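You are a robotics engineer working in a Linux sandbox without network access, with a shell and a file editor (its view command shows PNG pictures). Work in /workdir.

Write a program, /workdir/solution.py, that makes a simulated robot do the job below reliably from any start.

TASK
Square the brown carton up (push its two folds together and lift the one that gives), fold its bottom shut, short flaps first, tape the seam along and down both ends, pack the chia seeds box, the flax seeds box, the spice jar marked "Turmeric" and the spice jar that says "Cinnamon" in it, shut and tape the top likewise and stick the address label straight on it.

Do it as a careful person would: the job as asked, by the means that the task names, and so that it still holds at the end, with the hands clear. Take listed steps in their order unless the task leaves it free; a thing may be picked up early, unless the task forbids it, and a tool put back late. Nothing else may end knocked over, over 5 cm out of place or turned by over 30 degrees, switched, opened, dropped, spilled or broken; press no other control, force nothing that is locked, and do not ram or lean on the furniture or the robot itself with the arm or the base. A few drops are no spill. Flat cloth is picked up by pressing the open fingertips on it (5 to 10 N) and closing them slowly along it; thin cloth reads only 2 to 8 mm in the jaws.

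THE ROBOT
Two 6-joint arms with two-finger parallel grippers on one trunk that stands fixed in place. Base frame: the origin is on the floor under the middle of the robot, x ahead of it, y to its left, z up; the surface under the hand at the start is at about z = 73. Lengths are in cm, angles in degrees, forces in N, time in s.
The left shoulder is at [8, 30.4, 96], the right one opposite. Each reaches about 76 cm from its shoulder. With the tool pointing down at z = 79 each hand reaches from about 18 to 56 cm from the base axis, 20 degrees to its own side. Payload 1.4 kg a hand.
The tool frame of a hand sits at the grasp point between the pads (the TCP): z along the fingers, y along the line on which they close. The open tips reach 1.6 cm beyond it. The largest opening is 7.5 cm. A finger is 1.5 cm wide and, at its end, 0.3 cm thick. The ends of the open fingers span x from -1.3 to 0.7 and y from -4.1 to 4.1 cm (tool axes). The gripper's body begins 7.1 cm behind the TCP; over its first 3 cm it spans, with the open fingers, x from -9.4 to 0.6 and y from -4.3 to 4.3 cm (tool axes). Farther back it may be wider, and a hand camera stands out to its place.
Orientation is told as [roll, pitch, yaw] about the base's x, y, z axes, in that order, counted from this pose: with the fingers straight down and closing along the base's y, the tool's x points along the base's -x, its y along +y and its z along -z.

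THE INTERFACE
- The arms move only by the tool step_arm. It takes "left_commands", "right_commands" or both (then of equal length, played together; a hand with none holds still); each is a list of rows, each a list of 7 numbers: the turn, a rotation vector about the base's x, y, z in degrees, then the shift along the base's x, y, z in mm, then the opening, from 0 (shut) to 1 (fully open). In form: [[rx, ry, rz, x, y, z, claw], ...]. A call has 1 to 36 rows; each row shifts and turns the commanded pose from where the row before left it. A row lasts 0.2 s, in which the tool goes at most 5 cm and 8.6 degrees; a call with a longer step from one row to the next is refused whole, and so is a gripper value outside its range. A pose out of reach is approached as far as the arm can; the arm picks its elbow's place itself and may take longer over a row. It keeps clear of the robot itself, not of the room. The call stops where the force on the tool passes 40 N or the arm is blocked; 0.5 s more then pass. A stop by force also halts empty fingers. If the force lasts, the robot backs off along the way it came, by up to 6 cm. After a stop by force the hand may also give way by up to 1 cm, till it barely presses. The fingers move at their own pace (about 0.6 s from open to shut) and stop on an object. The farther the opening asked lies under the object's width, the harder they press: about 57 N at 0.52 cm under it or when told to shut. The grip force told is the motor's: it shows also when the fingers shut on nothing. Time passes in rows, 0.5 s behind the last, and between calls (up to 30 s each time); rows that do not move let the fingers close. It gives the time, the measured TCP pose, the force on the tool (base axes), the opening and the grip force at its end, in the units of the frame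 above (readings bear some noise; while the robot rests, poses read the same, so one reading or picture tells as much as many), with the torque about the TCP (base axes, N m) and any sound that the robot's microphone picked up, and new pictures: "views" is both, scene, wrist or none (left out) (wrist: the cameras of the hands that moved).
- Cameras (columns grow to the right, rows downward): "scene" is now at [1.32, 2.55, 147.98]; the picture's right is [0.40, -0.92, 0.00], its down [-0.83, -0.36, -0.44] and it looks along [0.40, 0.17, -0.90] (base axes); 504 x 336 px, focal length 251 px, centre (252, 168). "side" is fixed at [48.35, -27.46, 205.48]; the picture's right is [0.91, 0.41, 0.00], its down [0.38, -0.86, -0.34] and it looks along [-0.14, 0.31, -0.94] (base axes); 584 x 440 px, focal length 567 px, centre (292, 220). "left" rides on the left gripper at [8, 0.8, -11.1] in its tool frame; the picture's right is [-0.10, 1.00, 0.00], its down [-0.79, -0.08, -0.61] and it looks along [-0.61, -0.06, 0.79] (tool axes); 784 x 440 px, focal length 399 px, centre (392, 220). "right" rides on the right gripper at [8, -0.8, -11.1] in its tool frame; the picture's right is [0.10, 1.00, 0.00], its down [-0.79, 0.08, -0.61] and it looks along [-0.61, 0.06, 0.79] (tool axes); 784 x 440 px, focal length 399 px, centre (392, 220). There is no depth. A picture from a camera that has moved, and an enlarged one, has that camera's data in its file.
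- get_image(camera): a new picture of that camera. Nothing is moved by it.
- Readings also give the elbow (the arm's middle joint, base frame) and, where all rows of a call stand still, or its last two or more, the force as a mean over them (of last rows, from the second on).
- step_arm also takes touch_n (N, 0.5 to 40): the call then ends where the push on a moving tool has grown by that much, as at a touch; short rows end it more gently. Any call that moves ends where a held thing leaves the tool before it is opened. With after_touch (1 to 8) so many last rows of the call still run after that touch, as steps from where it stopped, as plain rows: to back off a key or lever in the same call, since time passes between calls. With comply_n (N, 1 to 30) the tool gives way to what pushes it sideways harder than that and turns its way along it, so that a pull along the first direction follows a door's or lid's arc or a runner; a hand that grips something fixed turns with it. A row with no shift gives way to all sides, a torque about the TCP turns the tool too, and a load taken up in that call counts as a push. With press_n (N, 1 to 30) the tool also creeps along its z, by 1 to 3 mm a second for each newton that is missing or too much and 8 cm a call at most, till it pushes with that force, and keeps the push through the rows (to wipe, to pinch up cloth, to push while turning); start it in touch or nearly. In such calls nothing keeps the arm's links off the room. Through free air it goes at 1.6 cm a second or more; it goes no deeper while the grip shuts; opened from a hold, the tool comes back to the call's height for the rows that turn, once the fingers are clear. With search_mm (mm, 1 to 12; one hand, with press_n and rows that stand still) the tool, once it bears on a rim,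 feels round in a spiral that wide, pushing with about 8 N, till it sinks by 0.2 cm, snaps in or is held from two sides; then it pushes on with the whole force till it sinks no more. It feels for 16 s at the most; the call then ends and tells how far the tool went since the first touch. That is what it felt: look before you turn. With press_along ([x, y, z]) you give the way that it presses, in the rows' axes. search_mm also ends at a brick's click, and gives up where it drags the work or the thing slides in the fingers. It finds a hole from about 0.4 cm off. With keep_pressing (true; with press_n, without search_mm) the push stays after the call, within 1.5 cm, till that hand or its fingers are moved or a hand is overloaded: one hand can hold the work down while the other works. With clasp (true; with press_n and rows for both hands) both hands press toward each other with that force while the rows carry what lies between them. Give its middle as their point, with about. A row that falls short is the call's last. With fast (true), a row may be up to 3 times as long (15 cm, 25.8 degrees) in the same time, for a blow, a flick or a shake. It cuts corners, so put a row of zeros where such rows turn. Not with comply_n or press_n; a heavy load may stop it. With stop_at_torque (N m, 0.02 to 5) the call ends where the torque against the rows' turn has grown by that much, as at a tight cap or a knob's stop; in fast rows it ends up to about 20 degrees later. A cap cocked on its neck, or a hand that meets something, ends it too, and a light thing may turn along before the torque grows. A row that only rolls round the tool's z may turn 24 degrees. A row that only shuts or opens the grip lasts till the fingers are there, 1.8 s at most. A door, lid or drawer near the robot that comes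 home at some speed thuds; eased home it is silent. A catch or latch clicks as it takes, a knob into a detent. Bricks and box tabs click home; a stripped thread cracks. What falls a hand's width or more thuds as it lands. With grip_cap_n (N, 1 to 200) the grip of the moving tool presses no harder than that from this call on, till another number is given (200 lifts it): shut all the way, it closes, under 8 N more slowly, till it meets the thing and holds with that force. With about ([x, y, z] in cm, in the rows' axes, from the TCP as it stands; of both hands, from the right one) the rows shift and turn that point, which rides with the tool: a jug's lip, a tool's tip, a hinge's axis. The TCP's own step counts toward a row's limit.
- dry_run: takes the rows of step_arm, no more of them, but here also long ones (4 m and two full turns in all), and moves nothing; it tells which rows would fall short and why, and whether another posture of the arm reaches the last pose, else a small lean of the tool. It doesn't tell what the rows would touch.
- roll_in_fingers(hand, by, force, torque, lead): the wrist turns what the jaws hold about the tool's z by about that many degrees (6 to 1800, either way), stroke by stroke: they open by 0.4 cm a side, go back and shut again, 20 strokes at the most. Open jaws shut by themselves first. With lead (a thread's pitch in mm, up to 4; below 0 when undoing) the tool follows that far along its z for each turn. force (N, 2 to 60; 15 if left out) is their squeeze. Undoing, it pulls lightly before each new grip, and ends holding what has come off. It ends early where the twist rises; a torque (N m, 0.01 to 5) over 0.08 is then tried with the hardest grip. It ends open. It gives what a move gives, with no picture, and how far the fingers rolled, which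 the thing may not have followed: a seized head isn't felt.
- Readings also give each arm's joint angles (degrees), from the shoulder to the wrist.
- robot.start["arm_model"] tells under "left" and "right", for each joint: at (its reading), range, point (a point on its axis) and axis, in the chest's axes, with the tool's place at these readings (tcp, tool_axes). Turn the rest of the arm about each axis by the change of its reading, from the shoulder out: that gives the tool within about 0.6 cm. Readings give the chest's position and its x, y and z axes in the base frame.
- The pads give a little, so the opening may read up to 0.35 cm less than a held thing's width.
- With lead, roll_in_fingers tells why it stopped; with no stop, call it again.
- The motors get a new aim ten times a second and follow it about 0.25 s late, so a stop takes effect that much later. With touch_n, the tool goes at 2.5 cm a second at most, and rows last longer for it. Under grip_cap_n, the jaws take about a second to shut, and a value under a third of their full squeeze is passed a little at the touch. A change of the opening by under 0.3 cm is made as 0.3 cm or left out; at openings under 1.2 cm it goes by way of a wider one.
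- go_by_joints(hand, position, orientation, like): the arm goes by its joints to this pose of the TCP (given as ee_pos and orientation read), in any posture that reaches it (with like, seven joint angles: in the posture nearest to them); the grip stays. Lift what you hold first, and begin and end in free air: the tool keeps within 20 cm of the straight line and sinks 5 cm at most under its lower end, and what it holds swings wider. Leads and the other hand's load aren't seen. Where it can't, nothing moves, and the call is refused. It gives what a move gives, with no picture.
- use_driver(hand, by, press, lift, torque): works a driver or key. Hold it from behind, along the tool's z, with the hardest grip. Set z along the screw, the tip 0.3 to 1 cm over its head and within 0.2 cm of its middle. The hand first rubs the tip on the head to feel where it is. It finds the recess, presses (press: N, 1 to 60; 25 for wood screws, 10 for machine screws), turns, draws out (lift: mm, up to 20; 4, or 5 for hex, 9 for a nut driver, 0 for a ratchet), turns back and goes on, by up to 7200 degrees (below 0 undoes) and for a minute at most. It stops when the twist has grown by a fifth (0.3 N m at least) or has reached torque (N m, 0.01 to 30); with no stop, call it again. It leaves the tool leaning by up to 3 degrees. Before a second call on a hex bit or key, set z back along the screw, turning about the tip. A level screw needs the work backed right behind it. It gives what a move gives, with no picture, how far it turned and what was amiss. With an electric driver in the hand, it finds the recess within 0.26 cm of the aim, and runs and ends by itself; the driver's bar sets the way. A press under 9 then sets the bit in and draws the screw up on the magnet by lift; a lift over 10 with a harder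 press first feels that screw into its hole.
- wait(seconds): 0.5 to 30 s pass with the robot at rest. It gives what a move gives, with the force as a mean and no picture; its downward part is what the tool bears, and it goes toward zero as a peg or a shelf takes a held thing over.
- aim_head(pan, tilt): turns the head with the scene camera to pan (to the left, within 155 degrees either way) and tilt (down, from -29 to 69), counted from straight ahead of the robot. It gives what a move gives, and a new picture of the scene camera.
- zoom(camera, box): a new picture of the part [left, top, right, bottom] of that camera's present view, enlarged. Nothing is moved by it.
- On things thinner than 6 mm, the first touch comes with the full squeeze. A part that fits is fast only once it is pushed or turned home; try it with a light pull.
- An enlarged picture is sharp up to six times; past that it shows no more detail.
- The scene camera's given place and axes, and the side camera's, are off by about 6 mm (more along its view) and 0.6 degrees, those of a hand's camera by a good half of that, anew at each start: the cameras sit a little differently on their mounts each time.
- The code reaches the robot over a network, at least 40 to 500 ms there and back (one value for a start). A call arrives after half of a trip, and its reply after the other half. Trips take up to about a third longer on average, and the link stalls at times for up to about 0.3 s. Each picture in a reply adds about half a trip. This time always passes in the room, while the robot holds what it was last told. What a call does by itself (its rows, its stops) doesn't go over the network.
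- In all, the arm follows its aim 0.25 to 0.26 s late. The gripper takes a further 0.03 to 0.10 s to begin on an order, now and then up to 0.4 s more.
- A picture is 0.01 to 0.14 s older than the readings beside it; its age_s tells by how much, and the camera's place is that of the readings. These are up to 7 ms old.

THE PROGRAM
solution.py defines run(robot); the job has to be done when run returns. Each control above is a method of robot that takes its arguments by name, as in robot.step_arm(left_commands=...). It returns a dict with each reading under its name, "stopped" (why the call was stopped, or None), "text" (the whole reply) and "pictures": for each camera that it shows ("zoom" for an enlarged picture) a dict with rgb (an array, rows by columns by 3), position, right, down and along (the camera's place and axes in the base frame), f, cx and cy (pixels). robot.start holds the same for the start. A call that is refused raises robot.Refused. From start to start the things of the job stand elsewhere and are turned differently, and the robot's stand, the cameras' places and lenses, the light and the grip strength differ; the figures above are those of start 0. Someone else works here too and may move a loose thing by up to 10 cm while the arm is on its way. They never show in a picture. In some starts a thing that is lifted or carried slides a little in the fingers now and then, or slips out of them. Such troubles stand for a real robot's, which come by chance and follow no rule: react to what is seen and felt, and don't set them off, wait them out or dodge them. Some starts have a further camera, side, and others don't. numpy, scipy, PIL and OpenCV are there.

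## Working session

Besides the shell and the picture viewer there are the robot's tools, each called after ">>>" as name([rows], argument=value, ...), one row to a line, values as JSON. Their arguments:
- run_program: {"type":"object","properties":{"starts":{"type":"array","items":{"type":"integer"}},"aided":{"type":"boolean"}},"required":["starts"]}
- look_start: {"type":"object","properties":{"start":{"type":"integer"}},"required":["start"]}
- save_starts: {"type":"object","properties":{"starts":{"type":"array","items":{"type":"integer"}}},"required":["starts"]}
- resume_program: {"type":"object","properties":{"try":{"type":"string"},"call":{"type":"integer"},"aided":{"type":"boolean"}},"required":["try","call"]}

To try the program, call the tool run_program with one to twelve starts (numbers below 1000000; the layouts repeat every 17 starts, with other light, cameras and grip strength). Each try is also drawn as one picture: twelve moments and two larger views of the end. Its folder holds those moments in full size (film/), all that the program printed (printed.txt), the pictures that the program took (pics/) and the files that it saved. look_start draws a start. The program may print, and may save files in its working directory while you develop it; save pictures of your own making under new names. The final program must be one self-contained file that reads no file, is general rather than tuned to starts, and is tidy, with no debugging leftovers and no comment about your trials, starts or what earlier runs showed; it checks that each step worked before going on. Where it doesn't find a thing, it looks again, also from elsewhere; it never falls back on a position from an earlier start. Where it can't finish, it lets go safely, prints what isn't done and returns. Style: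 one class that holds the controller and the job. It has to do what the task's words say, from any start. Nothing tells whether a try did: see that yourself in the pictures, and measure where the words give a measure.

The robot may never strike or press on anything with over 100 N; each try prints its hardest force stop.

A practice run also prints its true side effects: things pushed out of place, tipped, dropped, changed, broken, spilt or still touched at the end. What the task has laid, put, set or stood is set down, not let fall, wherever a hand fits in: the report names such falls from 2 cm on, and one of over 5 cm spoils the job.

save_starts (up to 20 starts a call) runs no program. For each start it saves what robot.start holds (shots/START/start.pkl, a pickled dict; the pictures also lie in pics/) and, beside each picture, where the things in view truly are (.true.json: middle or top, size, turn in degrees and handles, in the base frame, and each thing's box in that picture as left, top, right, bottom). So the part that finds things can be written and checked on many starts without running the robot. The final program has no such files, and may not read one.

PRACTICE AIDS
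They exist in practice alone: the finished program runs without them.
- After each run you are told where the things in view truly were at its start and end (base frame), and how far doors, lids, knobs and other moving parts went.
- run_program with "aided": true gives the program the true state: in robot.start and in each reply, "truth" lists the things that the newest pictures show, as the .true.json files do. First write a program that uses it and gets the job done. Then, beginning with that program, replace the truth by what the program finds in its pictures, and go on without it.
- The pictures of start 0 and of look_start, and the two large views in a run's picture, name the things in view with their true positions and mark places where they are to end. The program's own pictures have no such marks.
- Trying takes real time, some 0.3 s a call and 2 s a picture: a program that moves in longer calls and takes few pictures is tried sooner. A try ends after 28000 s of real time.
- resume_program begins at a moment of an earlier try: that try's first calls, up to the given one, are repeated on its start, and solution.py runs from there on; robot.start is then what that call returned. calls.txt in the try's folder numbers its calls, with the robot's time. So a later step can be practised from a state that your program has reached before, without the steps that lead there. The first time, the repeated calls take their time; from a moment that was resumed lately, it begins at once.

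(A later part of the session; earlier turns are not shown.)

View /workdir/runs/051_start3/film.png

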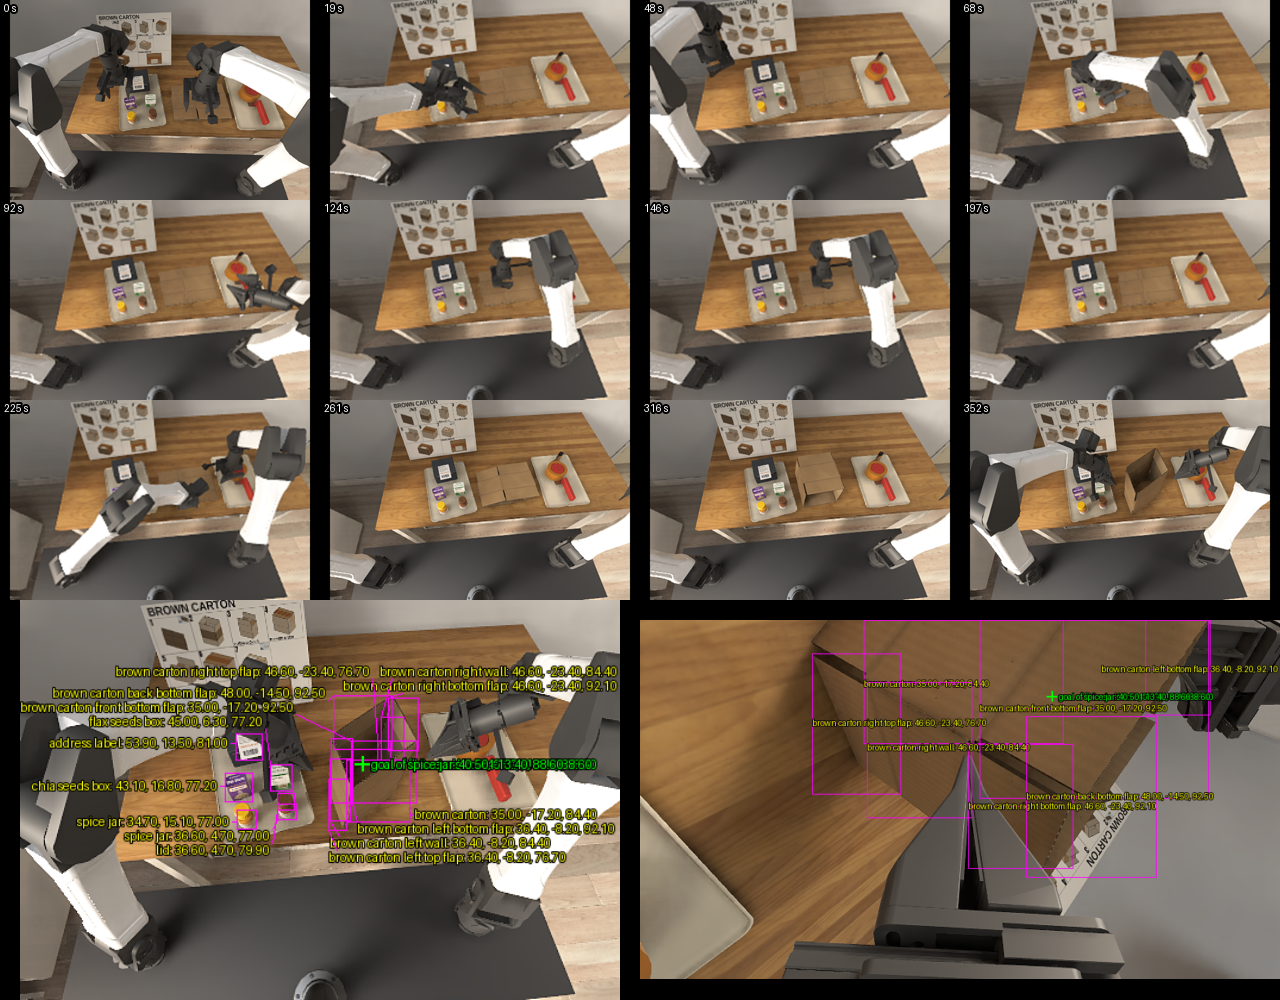

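```bash
cd /workdir && python3 - <<'E'
p='src/a_geometry.py'; s=open(p).read()
a=s.index("def hand_balls("); b=s.index("    shoulder, elbow, wrist, swivel = (points")
s=s[:a]+'''def hand_balls(opening, load=np.zeros((0, 4))):
    """Centres, in the tool's frame, and radii of balls that fill a hand and its load, the fingertips first."""
    balls = np.vstack([[(x, side * r, z, r) for x, z, r in FINGER_BALLS for side in (1, -1)], HAND_BALLS, load])
    sides = np.r_[[.5, -.5] * len(FINGER_BALLS), np.zeros(len(HAND_BALLS) + len(load))]
    return balls[:, :3] + np.multiply.outer(opening, np.outer(sides, Y)), balls[:, 3]


def arm_balls(hand, angles, opening, load):
    """Centres and radii of balls that fill an arm: fingertips first, then hand, load and links."""
    frame, points, axes = forward(hand, angles)
    local, sizes = hand_balls(opening, load)
'''+s[b:]
s=s.replace("np.concatenate([apply(frame, local[:, :3]), np.stack(links, -2)], -2), np.r_[local[:, 3], radii]","np.concatenate([apply(frame, local), np.stack(links, -2)], -2), np.r_[sizes, radii]")
open(p,'w').write(s)

p='src/e_calibrate.py'; s=open(p).read()
s=s.replace('''    def calibrate(self, reference, views):
        """Finds the errors of the head camera and of both arms from the table's pattern in all their pictures."""''','''    def touch_table(self, hand):
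        """The joint angles read while the shut fingertips rest on the table, at two bare spots."""
        spots = np.column_stack(grid(np.arange(max(self.table_edge + 3, 28), 58, 1.), np.arange(-40, 5, 1.), [TABLE]))
        room = np.min([box_distance(spots, solid) for solid in self.obstacles(['table', 'robot', 'room'])], 0)
        spots, touches = spots[room > 1.5], []
        for wish in (30, -18 + 8 * SIDE[hand]), (50, -18 + 8 * SIDE[hand]):
            near = spots[np.linalg.norm(spots[:, :2] - wish, axis=1).argsort()[:120:4]]
            index, roll, lean = grid(np.arange(len(near)), np.arange(0, 360, 45), [0, 20, 35])
            out = unit(near[index] * (1, 1, 0) - (6, 30 * SIDE[hand], 0))
            grips = tool(out * sin(lean)[:, None] - np.outer(cos(lean), Z), out, near[index]) @ turn(Z, roll)
            above, down = self.choose('touch the table', hand, shift([4 * Z, 0 * Z]) @ grips[:, None], self.obstacles(['table']),
                                      index / 30 + lean / 30, opening=0, tips=4)
            self.travel(hand, above, 0, hold=0)
            self.move(hand, shift(Z) @ down, pushing(shift(-.4 * Z) @ down, -2 * Z), step=.6, hold=2)
            touches.append((hand, inverse(hand, self.read_pose(hand))[0]))
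            self.move(hand, above, hold=0)
        self.park(hand)
        return touches

    def calibrate(self, reference, views, touches=()):
        """Finds the errors of the head camera and of both arms from the table's pattern in all their pictures."""''')
s=s.replace('''            return np.r_[(apart / (1 + (apart**2).sum(1, keepdims=True) / tolerance**2)**.38).ravel(), values * 1.5]
''','''            return np.r_[(apart / (1 + (apart**2).sum(1, keepdims=True) / tolerance**2)**.38).ravel(), values * 1.5,
                         [60 * lowest_point(values, *touch) for touch in touches]]
''')
s=s.replace('''        def misfit(values, tolerance):''','''        def lowest_point(values, hand, read):
            errors, base, _ = unpack(values)[1][hand]
            frame = base @ forward(hand, read + self.joint_error(hand, read, errors))[0]
            return corners(box(frame, (-.7, -.3, 0), (.6, .3, TIP)))[:, 2].min() - TABLE

        def misfit(values, tolerance):''')
s=s.replace("misfit(values, 99)[:-len(values)]","misfit(values, 99)[:2 * len(which)]")
s=s.replace('''        head_error, arms = unpack(values)
        self.head_error = self.head_error @ head_error
''','''        self.note('cal', np.median(left_over), values[:6] * spread[:6], np.array([lowest_point(values, *touch) for touch in touches]))
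        self.head_error, arms = unpack(values)
''')
s=s.replace("            touches.append(","            self.note('touch', self.fingertip(hand))\n            touches.append(")
open(p,'w').write(s)

p='src/f_survey.py'; s=open(p).read()
a=s.index("        picture = self.overview()\n        self.take_tone_of_wood(picture)"); b=s.index("    def look(")
s=s[:a]+'''        reference = self.overview()
        self.find_flat_carton(reference)
        target = np.array([42, -18, TABLE])
        views = self.hand_views('left', target) + self.hand_views('right', target)
        self.calibrate(reference, views)
        self.find_all(seen_from(reference, camera_pose(reference) @ self.head_error))
        del self.solids['unknown']
        self.calibrate(reference, views, self.touch_table('left') + self.touch_table('right'))
        self.find_all(self.overview())

    def find_all(self, picture):
        self.find_flat_carton(picture)
        self.find_furniture(picture)
        self.find_gun(picture)
        for name in THINGS:
            self.find_thing(name, picture)

'''+s[b:]
s=s.replace("    def find_flat_carton(self, picture):\n","    def find_flat_carton(self, picture):\n        self.take_tone_of_wood(picture)\n")
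open(p,'w').write(s)

p='src/g_open.py'; s=open(p).read()
s=s.replace("2 + 2.2, side","2 + 2, side").replace("3 * np.maximum(1 - room, 0)","np.interp(room, (-9, .2, 1.5), (30, 1, 0))").replace("< 1.2 + .4 * attempt","< 1.6 + .5 * attempt")
a=s.index("            self.drag_carton(ways["); b=s.index("    def fold_tip(")
s=s[:a]+'''            way = ways[np.argmax(room - np.linalg.norm(bends[:, 0] * (1, 1, .2), axis=1) / 40)]
            self.drag_carton(way[:max(2, np.cumprod(abs(way[:, 2] - here[2]) < 70).sum())])
            self.park()
            self.find_flat_carton(self.overview())
        raise Trouble('could not lay the carton straight')

    def drag_carton(self, places):
        """Slides the flat carton's middle through places (x, y, yaw) under a fingertip of each hand."""
        places = np.concatenate([places[:1], places, places[-1:]])
        frames = standing(*places[:, :2].T, places[:, 2] - places[[0, -1], 2].mean(), TABLE + 2 * BOARD)
        roll, lean, slant = grid(np.arange(0, 360, 45), [15, 30], [0, .25, .5])
        ways, other = {}, ()
        for hand, side in SIDE.items():
            tips = apply(frames, 9.5 * side * Y)
            tips[[0, -1], 2] += 4
            grips = tool(np.column_stack([slant, -side * sin(lean), -cos(lean)]), X, np.zeros(3)) @ turn(Z, roll)
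            ways[hand] = self.choose('drag the carton', hand, shift(tips) @ grips[:, None], self.obstacles(['carton', 'table']),
                                     (lean - 15) / 40 + slant, opening=0, other=other)
            other = self.along(hand, ways[hand], 0)
        for hand, way in ways.items():
            self.travel(hand, way[0], 0, hold=0)
        pushes = {}
        for hand, way in ways.items():
            heading = np.gradient(way[1:-1, :3, 3], axis=0)
            heading /= np.linalg.norm(heading, axis=1, keepdims=True) + .1
            pushes[hand] = [way[1], pushing(way[1], -5 * Z),
                            *(pushing(frame, 1.5 * ahead - 5 * Z) for frame, ahead in zip(way[2:-1], heading[1:])),
                            pushing(way[-2], -5 * Z), way[-2], way[-1]]
        self.follow(pushes, step=1.3)
        self.carton = lying_carton(*apply(standing(*places[-1]), -WIDTH / 2 * X)[:2], places[-1, 2], 2)

'''+s[b:]
open(p,'w').write(s)

p='src/h_carry.py'; s=open(p).read()
s+='''
    # ------------------------------------------------------------ holding the carton by a flap

    def flap_grips(self, hand, wall, states, gap, **options):
        """Rows of poses that take an upper flap between the fingers, go with it through states and leave it; their rating."""
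        place, depth, lean, side = grid(np.arange(-7, 7.1, 1.75), [3.7, 4.7], np.arange(-75, 76, 7.5), [1, -1])
        along = np.outer(sin(lean), X) - np.outer(cos(lean), Z)
        middle = np.column_stack([place, np.full(len(place), -BOARD / 2), depth])
        grips = tool(along, np.cross(np.outer(side, Y), along), middle + TIP * along)
        flap = box(np.eye(4), (-LENGTH / 2, -BOARD, -HEIGHT), (LENGTH / 2, 0, FLAP))
        free = (box_distance(apply(grips, HAND_BALLS[:, :3]), flap) - HAND_BALLS[:, 3]).min(1) > .4
        states = [states[0], states[0], *states, states[-1], states[-1]]
        flaps = np.array([flap_frame(state, wall, state['upper'][wall]) for state in states])
        flaps[[0, -1]] = flaps[[0, -1]] @ shift(5.5 * Z)
        ways = flaps @ grips[free, None]
        panels = [panel for name, panel in moving_panels(states).items() if name != ('upper', wall)]
        openings = np.r_[gap, gap, np.full(len(states) - 4, BOARD), gap, gap]
        rating = self.rate(hand, ways, self.obstacles(['carton']) + panels, opening=openings, tips=4, **options)
        return ways, rating, place[free], depth[free], lean[free]

    def take_flap(self, hand, way, gap):
        self.travel(hand, way[0], gap, hold=0)
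        self.move(hand, way[1], step=1.2)
        self.grip(hand, 0, hold=5, grip_cap_n=25)
        if not .08 < self.width(hand) < .7:
            self.leave_flap(hand, way[1::-1], gap)
            raise Trouble('did not get hold of the flap')

    def leave_flap(self, hand, way, gap):
        self.move(hand, way[-2], step=1, hold=0)
        self.grip(hand, gap, hold=2)
        self.move(hand, way[-1], step=1.5, hold=0)

    def stand_up(self, place):
        """Lifts the lying carton by its uppermost near flap and stands it on its far end, at a place (x, y)."""
        start = self.carton['frame']
        wall = FAR if start[2, 1] > 0 else NEAR
        twist = wrap(-90 - yaw_of(start))
        best = None
        for detour in (0, 0), (3, -4), (6, -8):
            share = np.linspace(0, 1, 10)
            middles = start[:2, 3] + np.outer(share, place - start[:2, 3]) + np.outer(np.sin(np.pi * share), detour)
            frames = [shift(1.5 * Z) @ self.resting(turn(Y, 90 * t) @ turn(Z, twist * min(1, 3 * t)) @ start, *middle)
                      for t, middle in zip(share, middles)]
            states = [dict(self.carton, frame=frame) for frame in (start, *frames, shift(-1.7 * Z) @ frames[-1])]
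            for hand in SIDE:
                ways, rating, along, depth, _ = self.flap_grips(hand, wall, states, 3.2)
                merit = rating - abs(along) / 20 - (depth - 3.7) / 5 - np.linalg.norm(detour) / 30
                k = np.argmax(np.where(rating > 0, merit, rating - 99))
                self.note(hand, detour, rating[k], along[k], depth[k], _[k], (rating > 0).sum())
                if rating[k] > 0 and (best is None or merit[k] > best[0]):
                    best = merit[k], hand, ways[k], states[-1]
        if best is None:
            raise Trouble('found no way to stand the carton up')
        _, hand, way, last = best
        self.take_flap(hand, way, 3.2)
        self.move(hand, *way[2:-2], step=1.5, hold=2)
        self.carton = dict(last, frame=shift(.2 * Z) @ last['frame'])
        self.leave_flap(hand, way, 3.2)
'''
open(p,'w').write(s)
p='tools/mock3.py'; s=open(p).read()
s=s.replace("    def note(s,*a): pass\n","    def note(s,*a):\n        if s.verbose: super().note(*a)\n    def overview(s): return {}\n    def take_flap(s,hand,way,gap): s.travel(hand,way[0],gap); s.move(hand,way[1]); s.grip(hand,.3)\n")
open(p,'w').write(s)
E
sed -i "s/b.tumble_carton((max(39, b.table_edge + 9), -15), bias=.5)/b.stand_up((max(39, b.table_edge + 9), -16))/" dev/t1.py
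python3 tools/mock3.py dev/t1.py 3 | tail -8; python3 tools/mock3.py dev/t1.py 0 1 2 4 5 6 7 8 9 10 11 12 13
```

```text
  choose push the fold right: 1.00 ok 5/5 margin 15@13 room 2.1@1 z=[-0.   -0.05 -1.  ] x=[-0.    1.   -0.05]
   left (0, 0) -0.56 3.50 3.70 -45.00 0
   right (0, 0) -2.76 7.00 3.70 -7.50 0
   left (3, -4) -0.56 3.50 3.70 -45.00 0
   right (3, -4) -2.76 7.00 3.70 -7.50 0
   left (6, -8) -0.56 3.50 3.70 -45.00 0
   right (6, -8) -2.76 7.00 3.70 -7.50 0
3 TROUBLE found no way to stand the carton up ['stand_up']
0 TROUBLE found no way to stand the carton up ['stand_up']
1 TROUBLE found no way to stand the carton up ['stand_up']
2 TROUBLE found no way to stand the carton up ['stand_up']
4 TROUBLE found no way to stand the carton up ['stand_up']
5 TROUBLE found no way to stand the carton up ['stand_up']
6 TROUBLE found no way to stand the carton up ['stand_up']
7 TROUBLE found no way to stand the carton up ['stand_up']
8 TROUBLE found no way to stand the carton up ['stand_up']
9 TROUBLE found no way to stand the carton up ['stand_up']
10 TROUBLE found no way to stand the carton up ['stand_up']
11 TROUBLE found no way to stand the carton up ['stand_up']
12 TROUBLE found no way to stand the carton up ['stand_up']
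13 TROUBLE found no way to stand the carton up ['stand_up']
```

```bash
cd /workdir && cat >> dev/wrap.py <<'E'
    def rate(s, hand, candidates, obstacles, **options):
        r = super().rate(hand, candidates, obstacles, **options); s.last_rate = hand, candidates, obstacles, options, r; return r
    def why(s, count=3, pick=None):
        hand, C, obstacles, options, r = s.last_rate
        for k in (np.argsort(-r)[:count] if pick is None else pick):
            a, m = s.solve(hand, C[k]); room = s.clearance(hand, a, obstacles, **options); i = room.argmin(); t = 2 * options.get('tips', 0)
            c, rad = s.balls(hand, a, options.get('opening')); d = np.array([(box_distance(c, o) - rad)[i, t:-2] for o in obstacles]); j, ball = np.unravel_index(d.argmin(), d.shape)
            f = obstacles[j][0]; f = f[i] if f.ndim == 3 else f
            print(f'  why {hand} #{k} {r[k]:.2f}: margin {m.min():.0f}@{m.argmin()} q={a[m.argmin()].round()} jump {abs(np.diff(a,axis=0)).max(initial=0):.0f} room {room.min():.1f}@{i} (solid {d.min():.1f} ball {ball+t}/{len(rad)} at {c[i,ball+t].round()} box {f[:3,3].round()} {obstacles[j][1].round(1)}) z={C[k][i][:3,2]} x={C[k][i][:3,0]}')
E
sed -i "s/k not in ('robot', 'truth', 't0')/k not in ('robot', 'truth', 't0', 'last_rate', 'sent')/" dev/wrap.py
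cat > /tmp/t9.py <<'E'
import sys; sys.path.insert(0,'/workdir/tools')
from mock3 import *
b=Mock(3)
for x,y,yaw in((47,-13,-90),(50,-16,-90),(47,-16,-120),(47,-16,-135),(47,-14,-60)):
  b.carton=lying_carton(x,y,yaw,90)
  for hand in SIDE:
    ways,r,a,d,l=b.flap_grips(hand,FAR,[b.carton],3.2,other=()); k=r.argmax(); print(x,y,yaw,hand,a[k],d[k],l[k],(r>0).sum()); b.why(1)
E
python3 /tmp/t9.py
```

```text
47 -13 -90 left 3.5 3.7 0.0 0
  why left #320 -0.50: margin -3@0 q=[ 74.  55. 126. -91. 164.  90.] jump 8 room -4.9@0 (solid -4.9 ball 52/63 at [14.  2. 87.] box [-8.  0. 85.] [22.5 43.   4.8]) z=[ 1.  0. -0.] x=[ 0. -1. -0.]
47 -13 -90 right 7.0 3.7 -15.0 0
  why right #430 -0.98: margin -7@0 q=[ 70.  54. 131. -95. 175. -90.] jump 8 room -3.7@0 (solid -3.7 ball 52/63 at [16. -4. 87.] box [-8.  0. 85.] [22.5 43.   4.8]) z=[ 0.97 -0.26 -0.  ] x=[-0.26 -0.97 -0.  ]
50 -16 -90 left -1.75 4.7 -60.0 3
  why left #187 0.18: margin 2@0 q=[ 65.  57. 119. -86.  95. -90.] jump 7 room 0.5@0 (solid 0.5 ball 52/63 at [20.  1. 87.] box [-8.  0. 85.] [22.5 43.   4.8]) z=[ 0.5  -0.87 -0.  ] x=[ 0.87  0.5  -0.  ]
50 -16 -90 right 7.0 3.7 -22.5 0
  why right #428 -0.80: margin -5@0 q=[ 63.  54. 129. -93. 175. -90.] jump 7 room -0.3@0 (solid -0.3 ball 52/63 at [19. -5. 87.] box [-8.  0. 85.] [22.5 43.   4.8]) z=[ 0.92 -0.38 -0.  ] x=[-0.38 -0.92 -0.  ]
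47 -16 -120 left -7.0 3.7 7.5 0
  why left #8 -0.51: margin -3@0 q=[ 71.  55. 126. -91. 139.  90.] jump 11 room -3.9@0 (solid -3.9 ball 52/63 at [15.  2. 87.] box [-8.  0. 85.] [22.5 43.   4.8]) z=[ 0.92 -0.38 -0.  ] x=[-0.38 -0.92 -0.  ]
47 -16 -120 right 5.25 3.7 15.0 0
  why right #380 -0.17: margin -0@0 q=[ 64.  56. 123. -88. 169. -90.] jump 8 room 0.1@0 (solid 0.1 ball 52/63 at [19. -3. 87.] box [-8.  0. 85.] [22.5 43.   4.8]) z=[ 0.97 -0.26 -0.  ] x=[-0.26 -0.97 -0.  ]
47 -16 -135 left 7.0 4.7 -30.0 0
  why left #454 -0.23: margin -1@0 q=[ 21.  56. 123. -89.  36.  90.] jump 14 room -0.1@1 (solid -0.1 ball 8/63 at [48. -3. 84.] box [48. -4. 80.] [6.3 0.2 3.2]) z=[ 0.26 -0.97 -0.  ] x=[-0.97 -0.26  0.  ]
47 -16 -135 right 5.25 4.7 30.0 4
  why right #412 0.40: margin 4@1 q=[ 55.  57. 116. -84. 160. -90.] jump 7 room 1.3@0 (solid 1.3 ball 28/63 at [36.  5. 84.] box [37.  5. 77.] [2.  2.  3.6]) z=[ 0.97 -0.26 -0.  ] x=[-0.26 -0.97 -0.  ]
47 -14 -60 left 3.5 3.7 -22.5 0
  why left #314 -0.51: margin -3@0 q=[ 78.  64.  97. -71. 175.  90.] jump 7 room -4.7@0 (solid -4.7 ball 52/63 at [14. -9. 87.] box [-8.  0. 85.] [22.5 43.   4.8]) z=[ 0.99  0.13 -0.  ] x=[ 0.13 -0.99 -0.  ]
47 -14 -60 right 3.5 4.7 -67.5 0
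  why right #329 -1.24: margin -9@1 q=[ 54.  58. 115.  97. 178. -90.] jump 13 room -2.6@0 (solid -2.6 ball 51/63 at [ 16. -12.  82.] box [-8.  0. 85.] [22.5 43.   4.8]) z=[ 0.79 -0.61 -0.  ] x=[ 0.61  0.79 -0.  ]
```

```bash
cd /workdir && cat > /tmp/t9.py <<'E'
import sys; sys.path.insert(0,'/workdir/tools')
from mock3 import *
for s in (3,5):
  b=Mock(s)
  for x,y,yaw in((47,-13,-90),(50,-13,-90),(47,-18,-90),(50,-18,-90),(47,-22,-90),(50,-22,-90)):
    out=''
    for bend in (0,-10,-15):
      b.carton=c=lying_carton(x,y,yaw,90); c['upper'][FAR]=bend
      fr=[b.resting(turn(Y,t)@c['frame'],x+(42-x)*t/90,y+(-16-y)*t/90) for t in range(0,91,15)]
      ways,r,a,d,l=b.flap_grips('left',FAR,[c]+[dict(c,frame=shift(1.5*Z)@f,upper=np.zeros(4)) for f in fr[1:]],3.2,other=()); k=r.argmax(); out+=f' | {r[k]:.2f} a{a[k]:.1f} d{d[k]} l{l[k]:.0f} n{(r>0).sum()}'
    print(s,x,y,out)
  b.why(1)
E
python3 /tmp/t9.py
```

```text
3 47 -13  | -1.23 a0.0 d4.7 l-60 n0 | -0.54 a7.0 d3.7 l-52 n0 | 0.20 a1.8 d4.7 l-60 n4
3 50 -13  | -0.88 a0.0 d4.7 l-60 n0 | 0.40 a1.8 d4.7 l-60 n2 | 0.76 a3.5 d4.7 l-60 n4
3 47 -18  | -0.73 a3.5 d3.7 l-52 n0 | -0.42 a3.5 d4.7 l-68 n0 | 0.39 a1.8 d4.7 l-60 n4
3 50 -18  | -0.15 a1.8 d4.7 l-60 n0 | 0.68 a3.5 d4.7 l-60 n4 | 0.76 a3.5 d4.7 l-60 n4
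3 47 -22  | -0.51 a5.2 d4.7 l-68 n0 | -0.17 a3.5 d4.7 l-68 n0 | 0.47 a3.5 d4.7 l-60 n4
3 50 -22  | 0.45 a1.8 d4.7 l-60 n3 | 0.76 a3.5 d4.7 l-60 n4 | 0.76 a3.5 d4.7 l-60 n4
  why left #331 0.76: margin 11@10 q=[ 35.  51.  40.  44.  45. -35.] jump 22 room 0.9@3 (solid 0.9 ball 23/63 at [ 37. -13.  92.] box [ 41. -12.  86.] [6.3 0.2 3.2]) z=[ 0.48 -0.87 -0.13] x=[ 0.84  0.5  -0.22]
5 47 -13  | -1.23 a0.0 d4.7 l-60 n0 | -0.54 a7.0 d3.7 l-52 n0 | 0.20 a1.8 d4.7 l-60 n4
5 50 -13  | -0.88 a0.0 d4.7 l-60 n0 | 0.40 a1.8 d4.7 l-60 n2 | 0.76 a3.5 d4.7 l-60 n4
5 47 -18  | -0.73 a3.5 d3.7 l-52 n0 | -0.42 a3.5 d4.7 l-68 n0 | 0.39 a1.8 d4.7 l-60 n4
5 50 -18  | -0.15 a1.8 d4.7 l-60 n0 | 0.68 a3.5 d4.7 l-60 n4 | 0.76 a3.5 d4.7 l-60 n4
5 47 -22  | -0.51 a5.2 d4.7 l-68 n0 | -0.17 a3.5 d4.7 l-68 n0 | 0.47 a3.5 d4.7 l-60 n4
5 50 -22  | 0.45 a1.8 d4.7 l-60 n3 | 0.76 a3.5 d4.7 l-60 n4 | 0.76 a3.5 d4.7 l-60 n4
  why left #331 0.76: margin 11@10 q=[ 35.  51.  40.  44.  45. -35.] jump 22 room 0.9@3 (solid 0.9 ball 23/63 at [ 37. -13.  92.] box [ 41. -12.  86.] [6.3 0.2 3.2]) z=[ 0.48 -0.87 -0.13] x=[ 0.84  0.5  -0.22]
```

```bash
cd /workdir && python3 - <<'E'
p='src/h_carry.py'; s=open(p).read()
s=s.replace("def flap_grips(self, hand, wall, states, gap, **options):","def flap_grips(self, hand, wall, states, gap, aside=0., **options):")
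s=s.replace('''leave it; their rating."""''','''leave it.

        The hand comes in so far aside of the flap's first place. Returns the rows, their rating and where they grip.
        """''')
s=s.replace("        ways = flaps @ grips[free, None]\n","        flaps[:2] = flaps[:2] @ shift(aside * Y)\n        ways = flaps @ grips[free, None]\n")
s=s.replace("        self.grip(hand, 0, hold=5, grip_cap_n=25)\n","        self.move(hand, way[2], opening=0, step=.3, hold=5, grip_cap_n=25)\n")
a=s.index("        best = None\n"); 
s=s[:a]+'''        share = np.linspace(0, 1, 10)
        middles = start[:2, 3] + np.outer(share**2, place - start[:2, 3])
        frames = [shift(1.5 * Z) @ self.resting(turn(Y, 90 * t) @ turn(Z, twist * t) @ start, *middle)
                  for t, middle in zip(share, middles)]
        states = [dict(self.carton, frame=frame) for frame in (*frames[1:], shift(-1.7 * Z) @ frames[-1])]
        for bend in (10, 15, 20):
            bent = dict(self.carton, upper=self.carton['upper'] - bend * np.eye(4)[wall])
            ways, rating, along, depth, _ = self.flap_grips('left', wall, [bent, *states], 3.4, 4.5 * sin(bend))
            if rating.max() > .3:
                break
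        way = ways[self.best('stand the carton up', rating, abs(along) / 20 + depth / 5)]
        self.take_flap('left', way, 3.4)
        self.move('left', *way[3:-2], step=1.5, hold=2)
        self.carton = dict(self.carton, frame=shift(.2 * Z) @ states[-1]['frame'])
        self.leave_flap('left', way, 3.4)
'''
open(p,'w').write(s)
p='src/c_control.py'; s=open(p).read()
a=s.index("    def choose("); b=s.index("    def along(")
s=s[:a]+'''    def best(self, what, rating, cost=0):
        """The index of the best of the rated ways to do something."""
        if rating.max() <= -.15:
            raise Trouble('found no way to ' + what)
        return int(np.argmax(np.where(rating > min(.2, rating.max() - .05), rating - cost, -np.inf)))

    def choose(self, what, hand, candidates, obstacles, cost=0, **options):
        return candidates[self.best(what, self.rate(hand, candidates, obstacles, **options), cost)]

'''+s[b:]
open(p,'w').write(s)
p='dev/wrap.py'; s=open(p).read()
a=s.index("    def choose("); b=s.index("    def snap(")
s=s[:a]+'''    def best(s, what, rating, cost=0):
        try: k = super().best(what, rating, cost)
        except Trouble:
            if len(rating) == len(s.last_rate[-1]): s.why(2)
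            raise
        if (s.verbose or rating[k] < .25) and len(rating) == len(s.last_rate[-1]): print('  ' + what, f'ok {(rating>0).sum()}/{len(rating)}', end=''); s.why(pick=[k])
        return k
'''+s[b:]
open(p,'w').write(s)
p='src/g_open.py'; s=open(p).read()
s=s.replace("abs(x - 47) / 3","abs(x - 50) / 2").replace("np.arange(42, 53, 1.)","np.arange(44, 55, 1.)").replace("for slide in np.arange(0, 9, .5):","for slide in np.arange(np.clip(carton['frame'][1, 3] + 16, 0, 5), 9, .5):")
open(p,'w').write(s)
E
sed -i 's/b.verbose = True/b.verbose = False/' dev/t1.py; python3 tools/mock3.py dev/t1.py 0 1 2 3 4 5 6 7 8 9 10 11 12 13 && ./build dev/t1.py
```

```text
  drag the carton ok 0/48  why right #25 -0.10: margin 38@1 q=[ 17.  24. 137.   1.  80.  21.] jump 11 room -0.1@13 (solid -0.1 ball 3/63 at [ 49. -30.  74.] box [ 36. -42.  73.] [12.  17.5  0.4]) z=[ 0.24  0.25 -0.94] x=[-0.97  0.06 -0.23]
0 mock ok t=181 cpu=2
1 mock ok t=168 cpu=1
2 mock ok t=180 cpu=3
3 mock ok t=165 cpu=2
4 mock ok t=166 cpu=1
5 mock ok t=173 cpu=2
6 mock ok t=202 cpu=2
7 mock ok t=174 cpu=1
8 mock ok t=167 cpu=2
9 mock ok t=167 cpu=2
10 mock ok t=167 cpu=2
11 mock ok t=165 cpu=2
12 mock ok t=196 cpu=2
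13 mock ok t=160 cpu=1
```

```bash
cd /workdir && python3 - <<'E'
p='src/g_open.py'; s=open(p).read()
s=s.replace("""        return np.min([box_distance(points, solid).min(-1) for solid in self.solids['trays'] + self.solids['card']], 0)""","""        return np.min([box_distance(points, (frame, half + 99 * Z)).min(-1)
                       for frame, half in self.solids['trays'] + self.solids['card']], 0)""")
s=s.replace("np.arange(-32, -8, .5)","np.arange(-32, -5, .5)")
open(p,'w').write(s)
E
python3 tools/mock3.py dev/t1.py 0 1 2 3 4 5 6 7 8 9 10 11 12 13 && ./build dev/t1.py
```

```text
0 mock ok t=166 cpu=2
1 mock ok t=168 cpu=2
2 mock ok t=180 cpu=4
3 mock ok t=165 cpu=2
4 mock ok t=166 cpu=2
5 mock ok t=173 cpu=2
6 mock ok t=202 cpu=3
7 mock ok t=174 cpu=1
8 mock ok t=167 cpu=3
9 mock ok t=167 cpu=2
10 mock ok t=167 cpu=2
11 mock ok t=165 cpu=2
12 mock ok t=196 cpu=3
13 mock ok t=160 cpu=1
```

```bash
cd /workdir && ls && wc -l src/*.py dev/*.py
```

```text
S.py
__pycache__
build
dev
exp
last
lib.py
mk
pics
runs
shots
solution.py
src
start0
tools
view
  256 src/a_geometry.py
  117 src/b_models.py
  200 src/b_vision.py
  270 src/c_control.py
   51 src/d_capture.py
   95 src/e_calibrate.py
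  151 src/f_survey.py
  148 src/g_open.py
  115 src/h_carry.py
    9 dev/cap.py
    7 dev/t1.py
   63 dev/wrap.py
 1482 total
```

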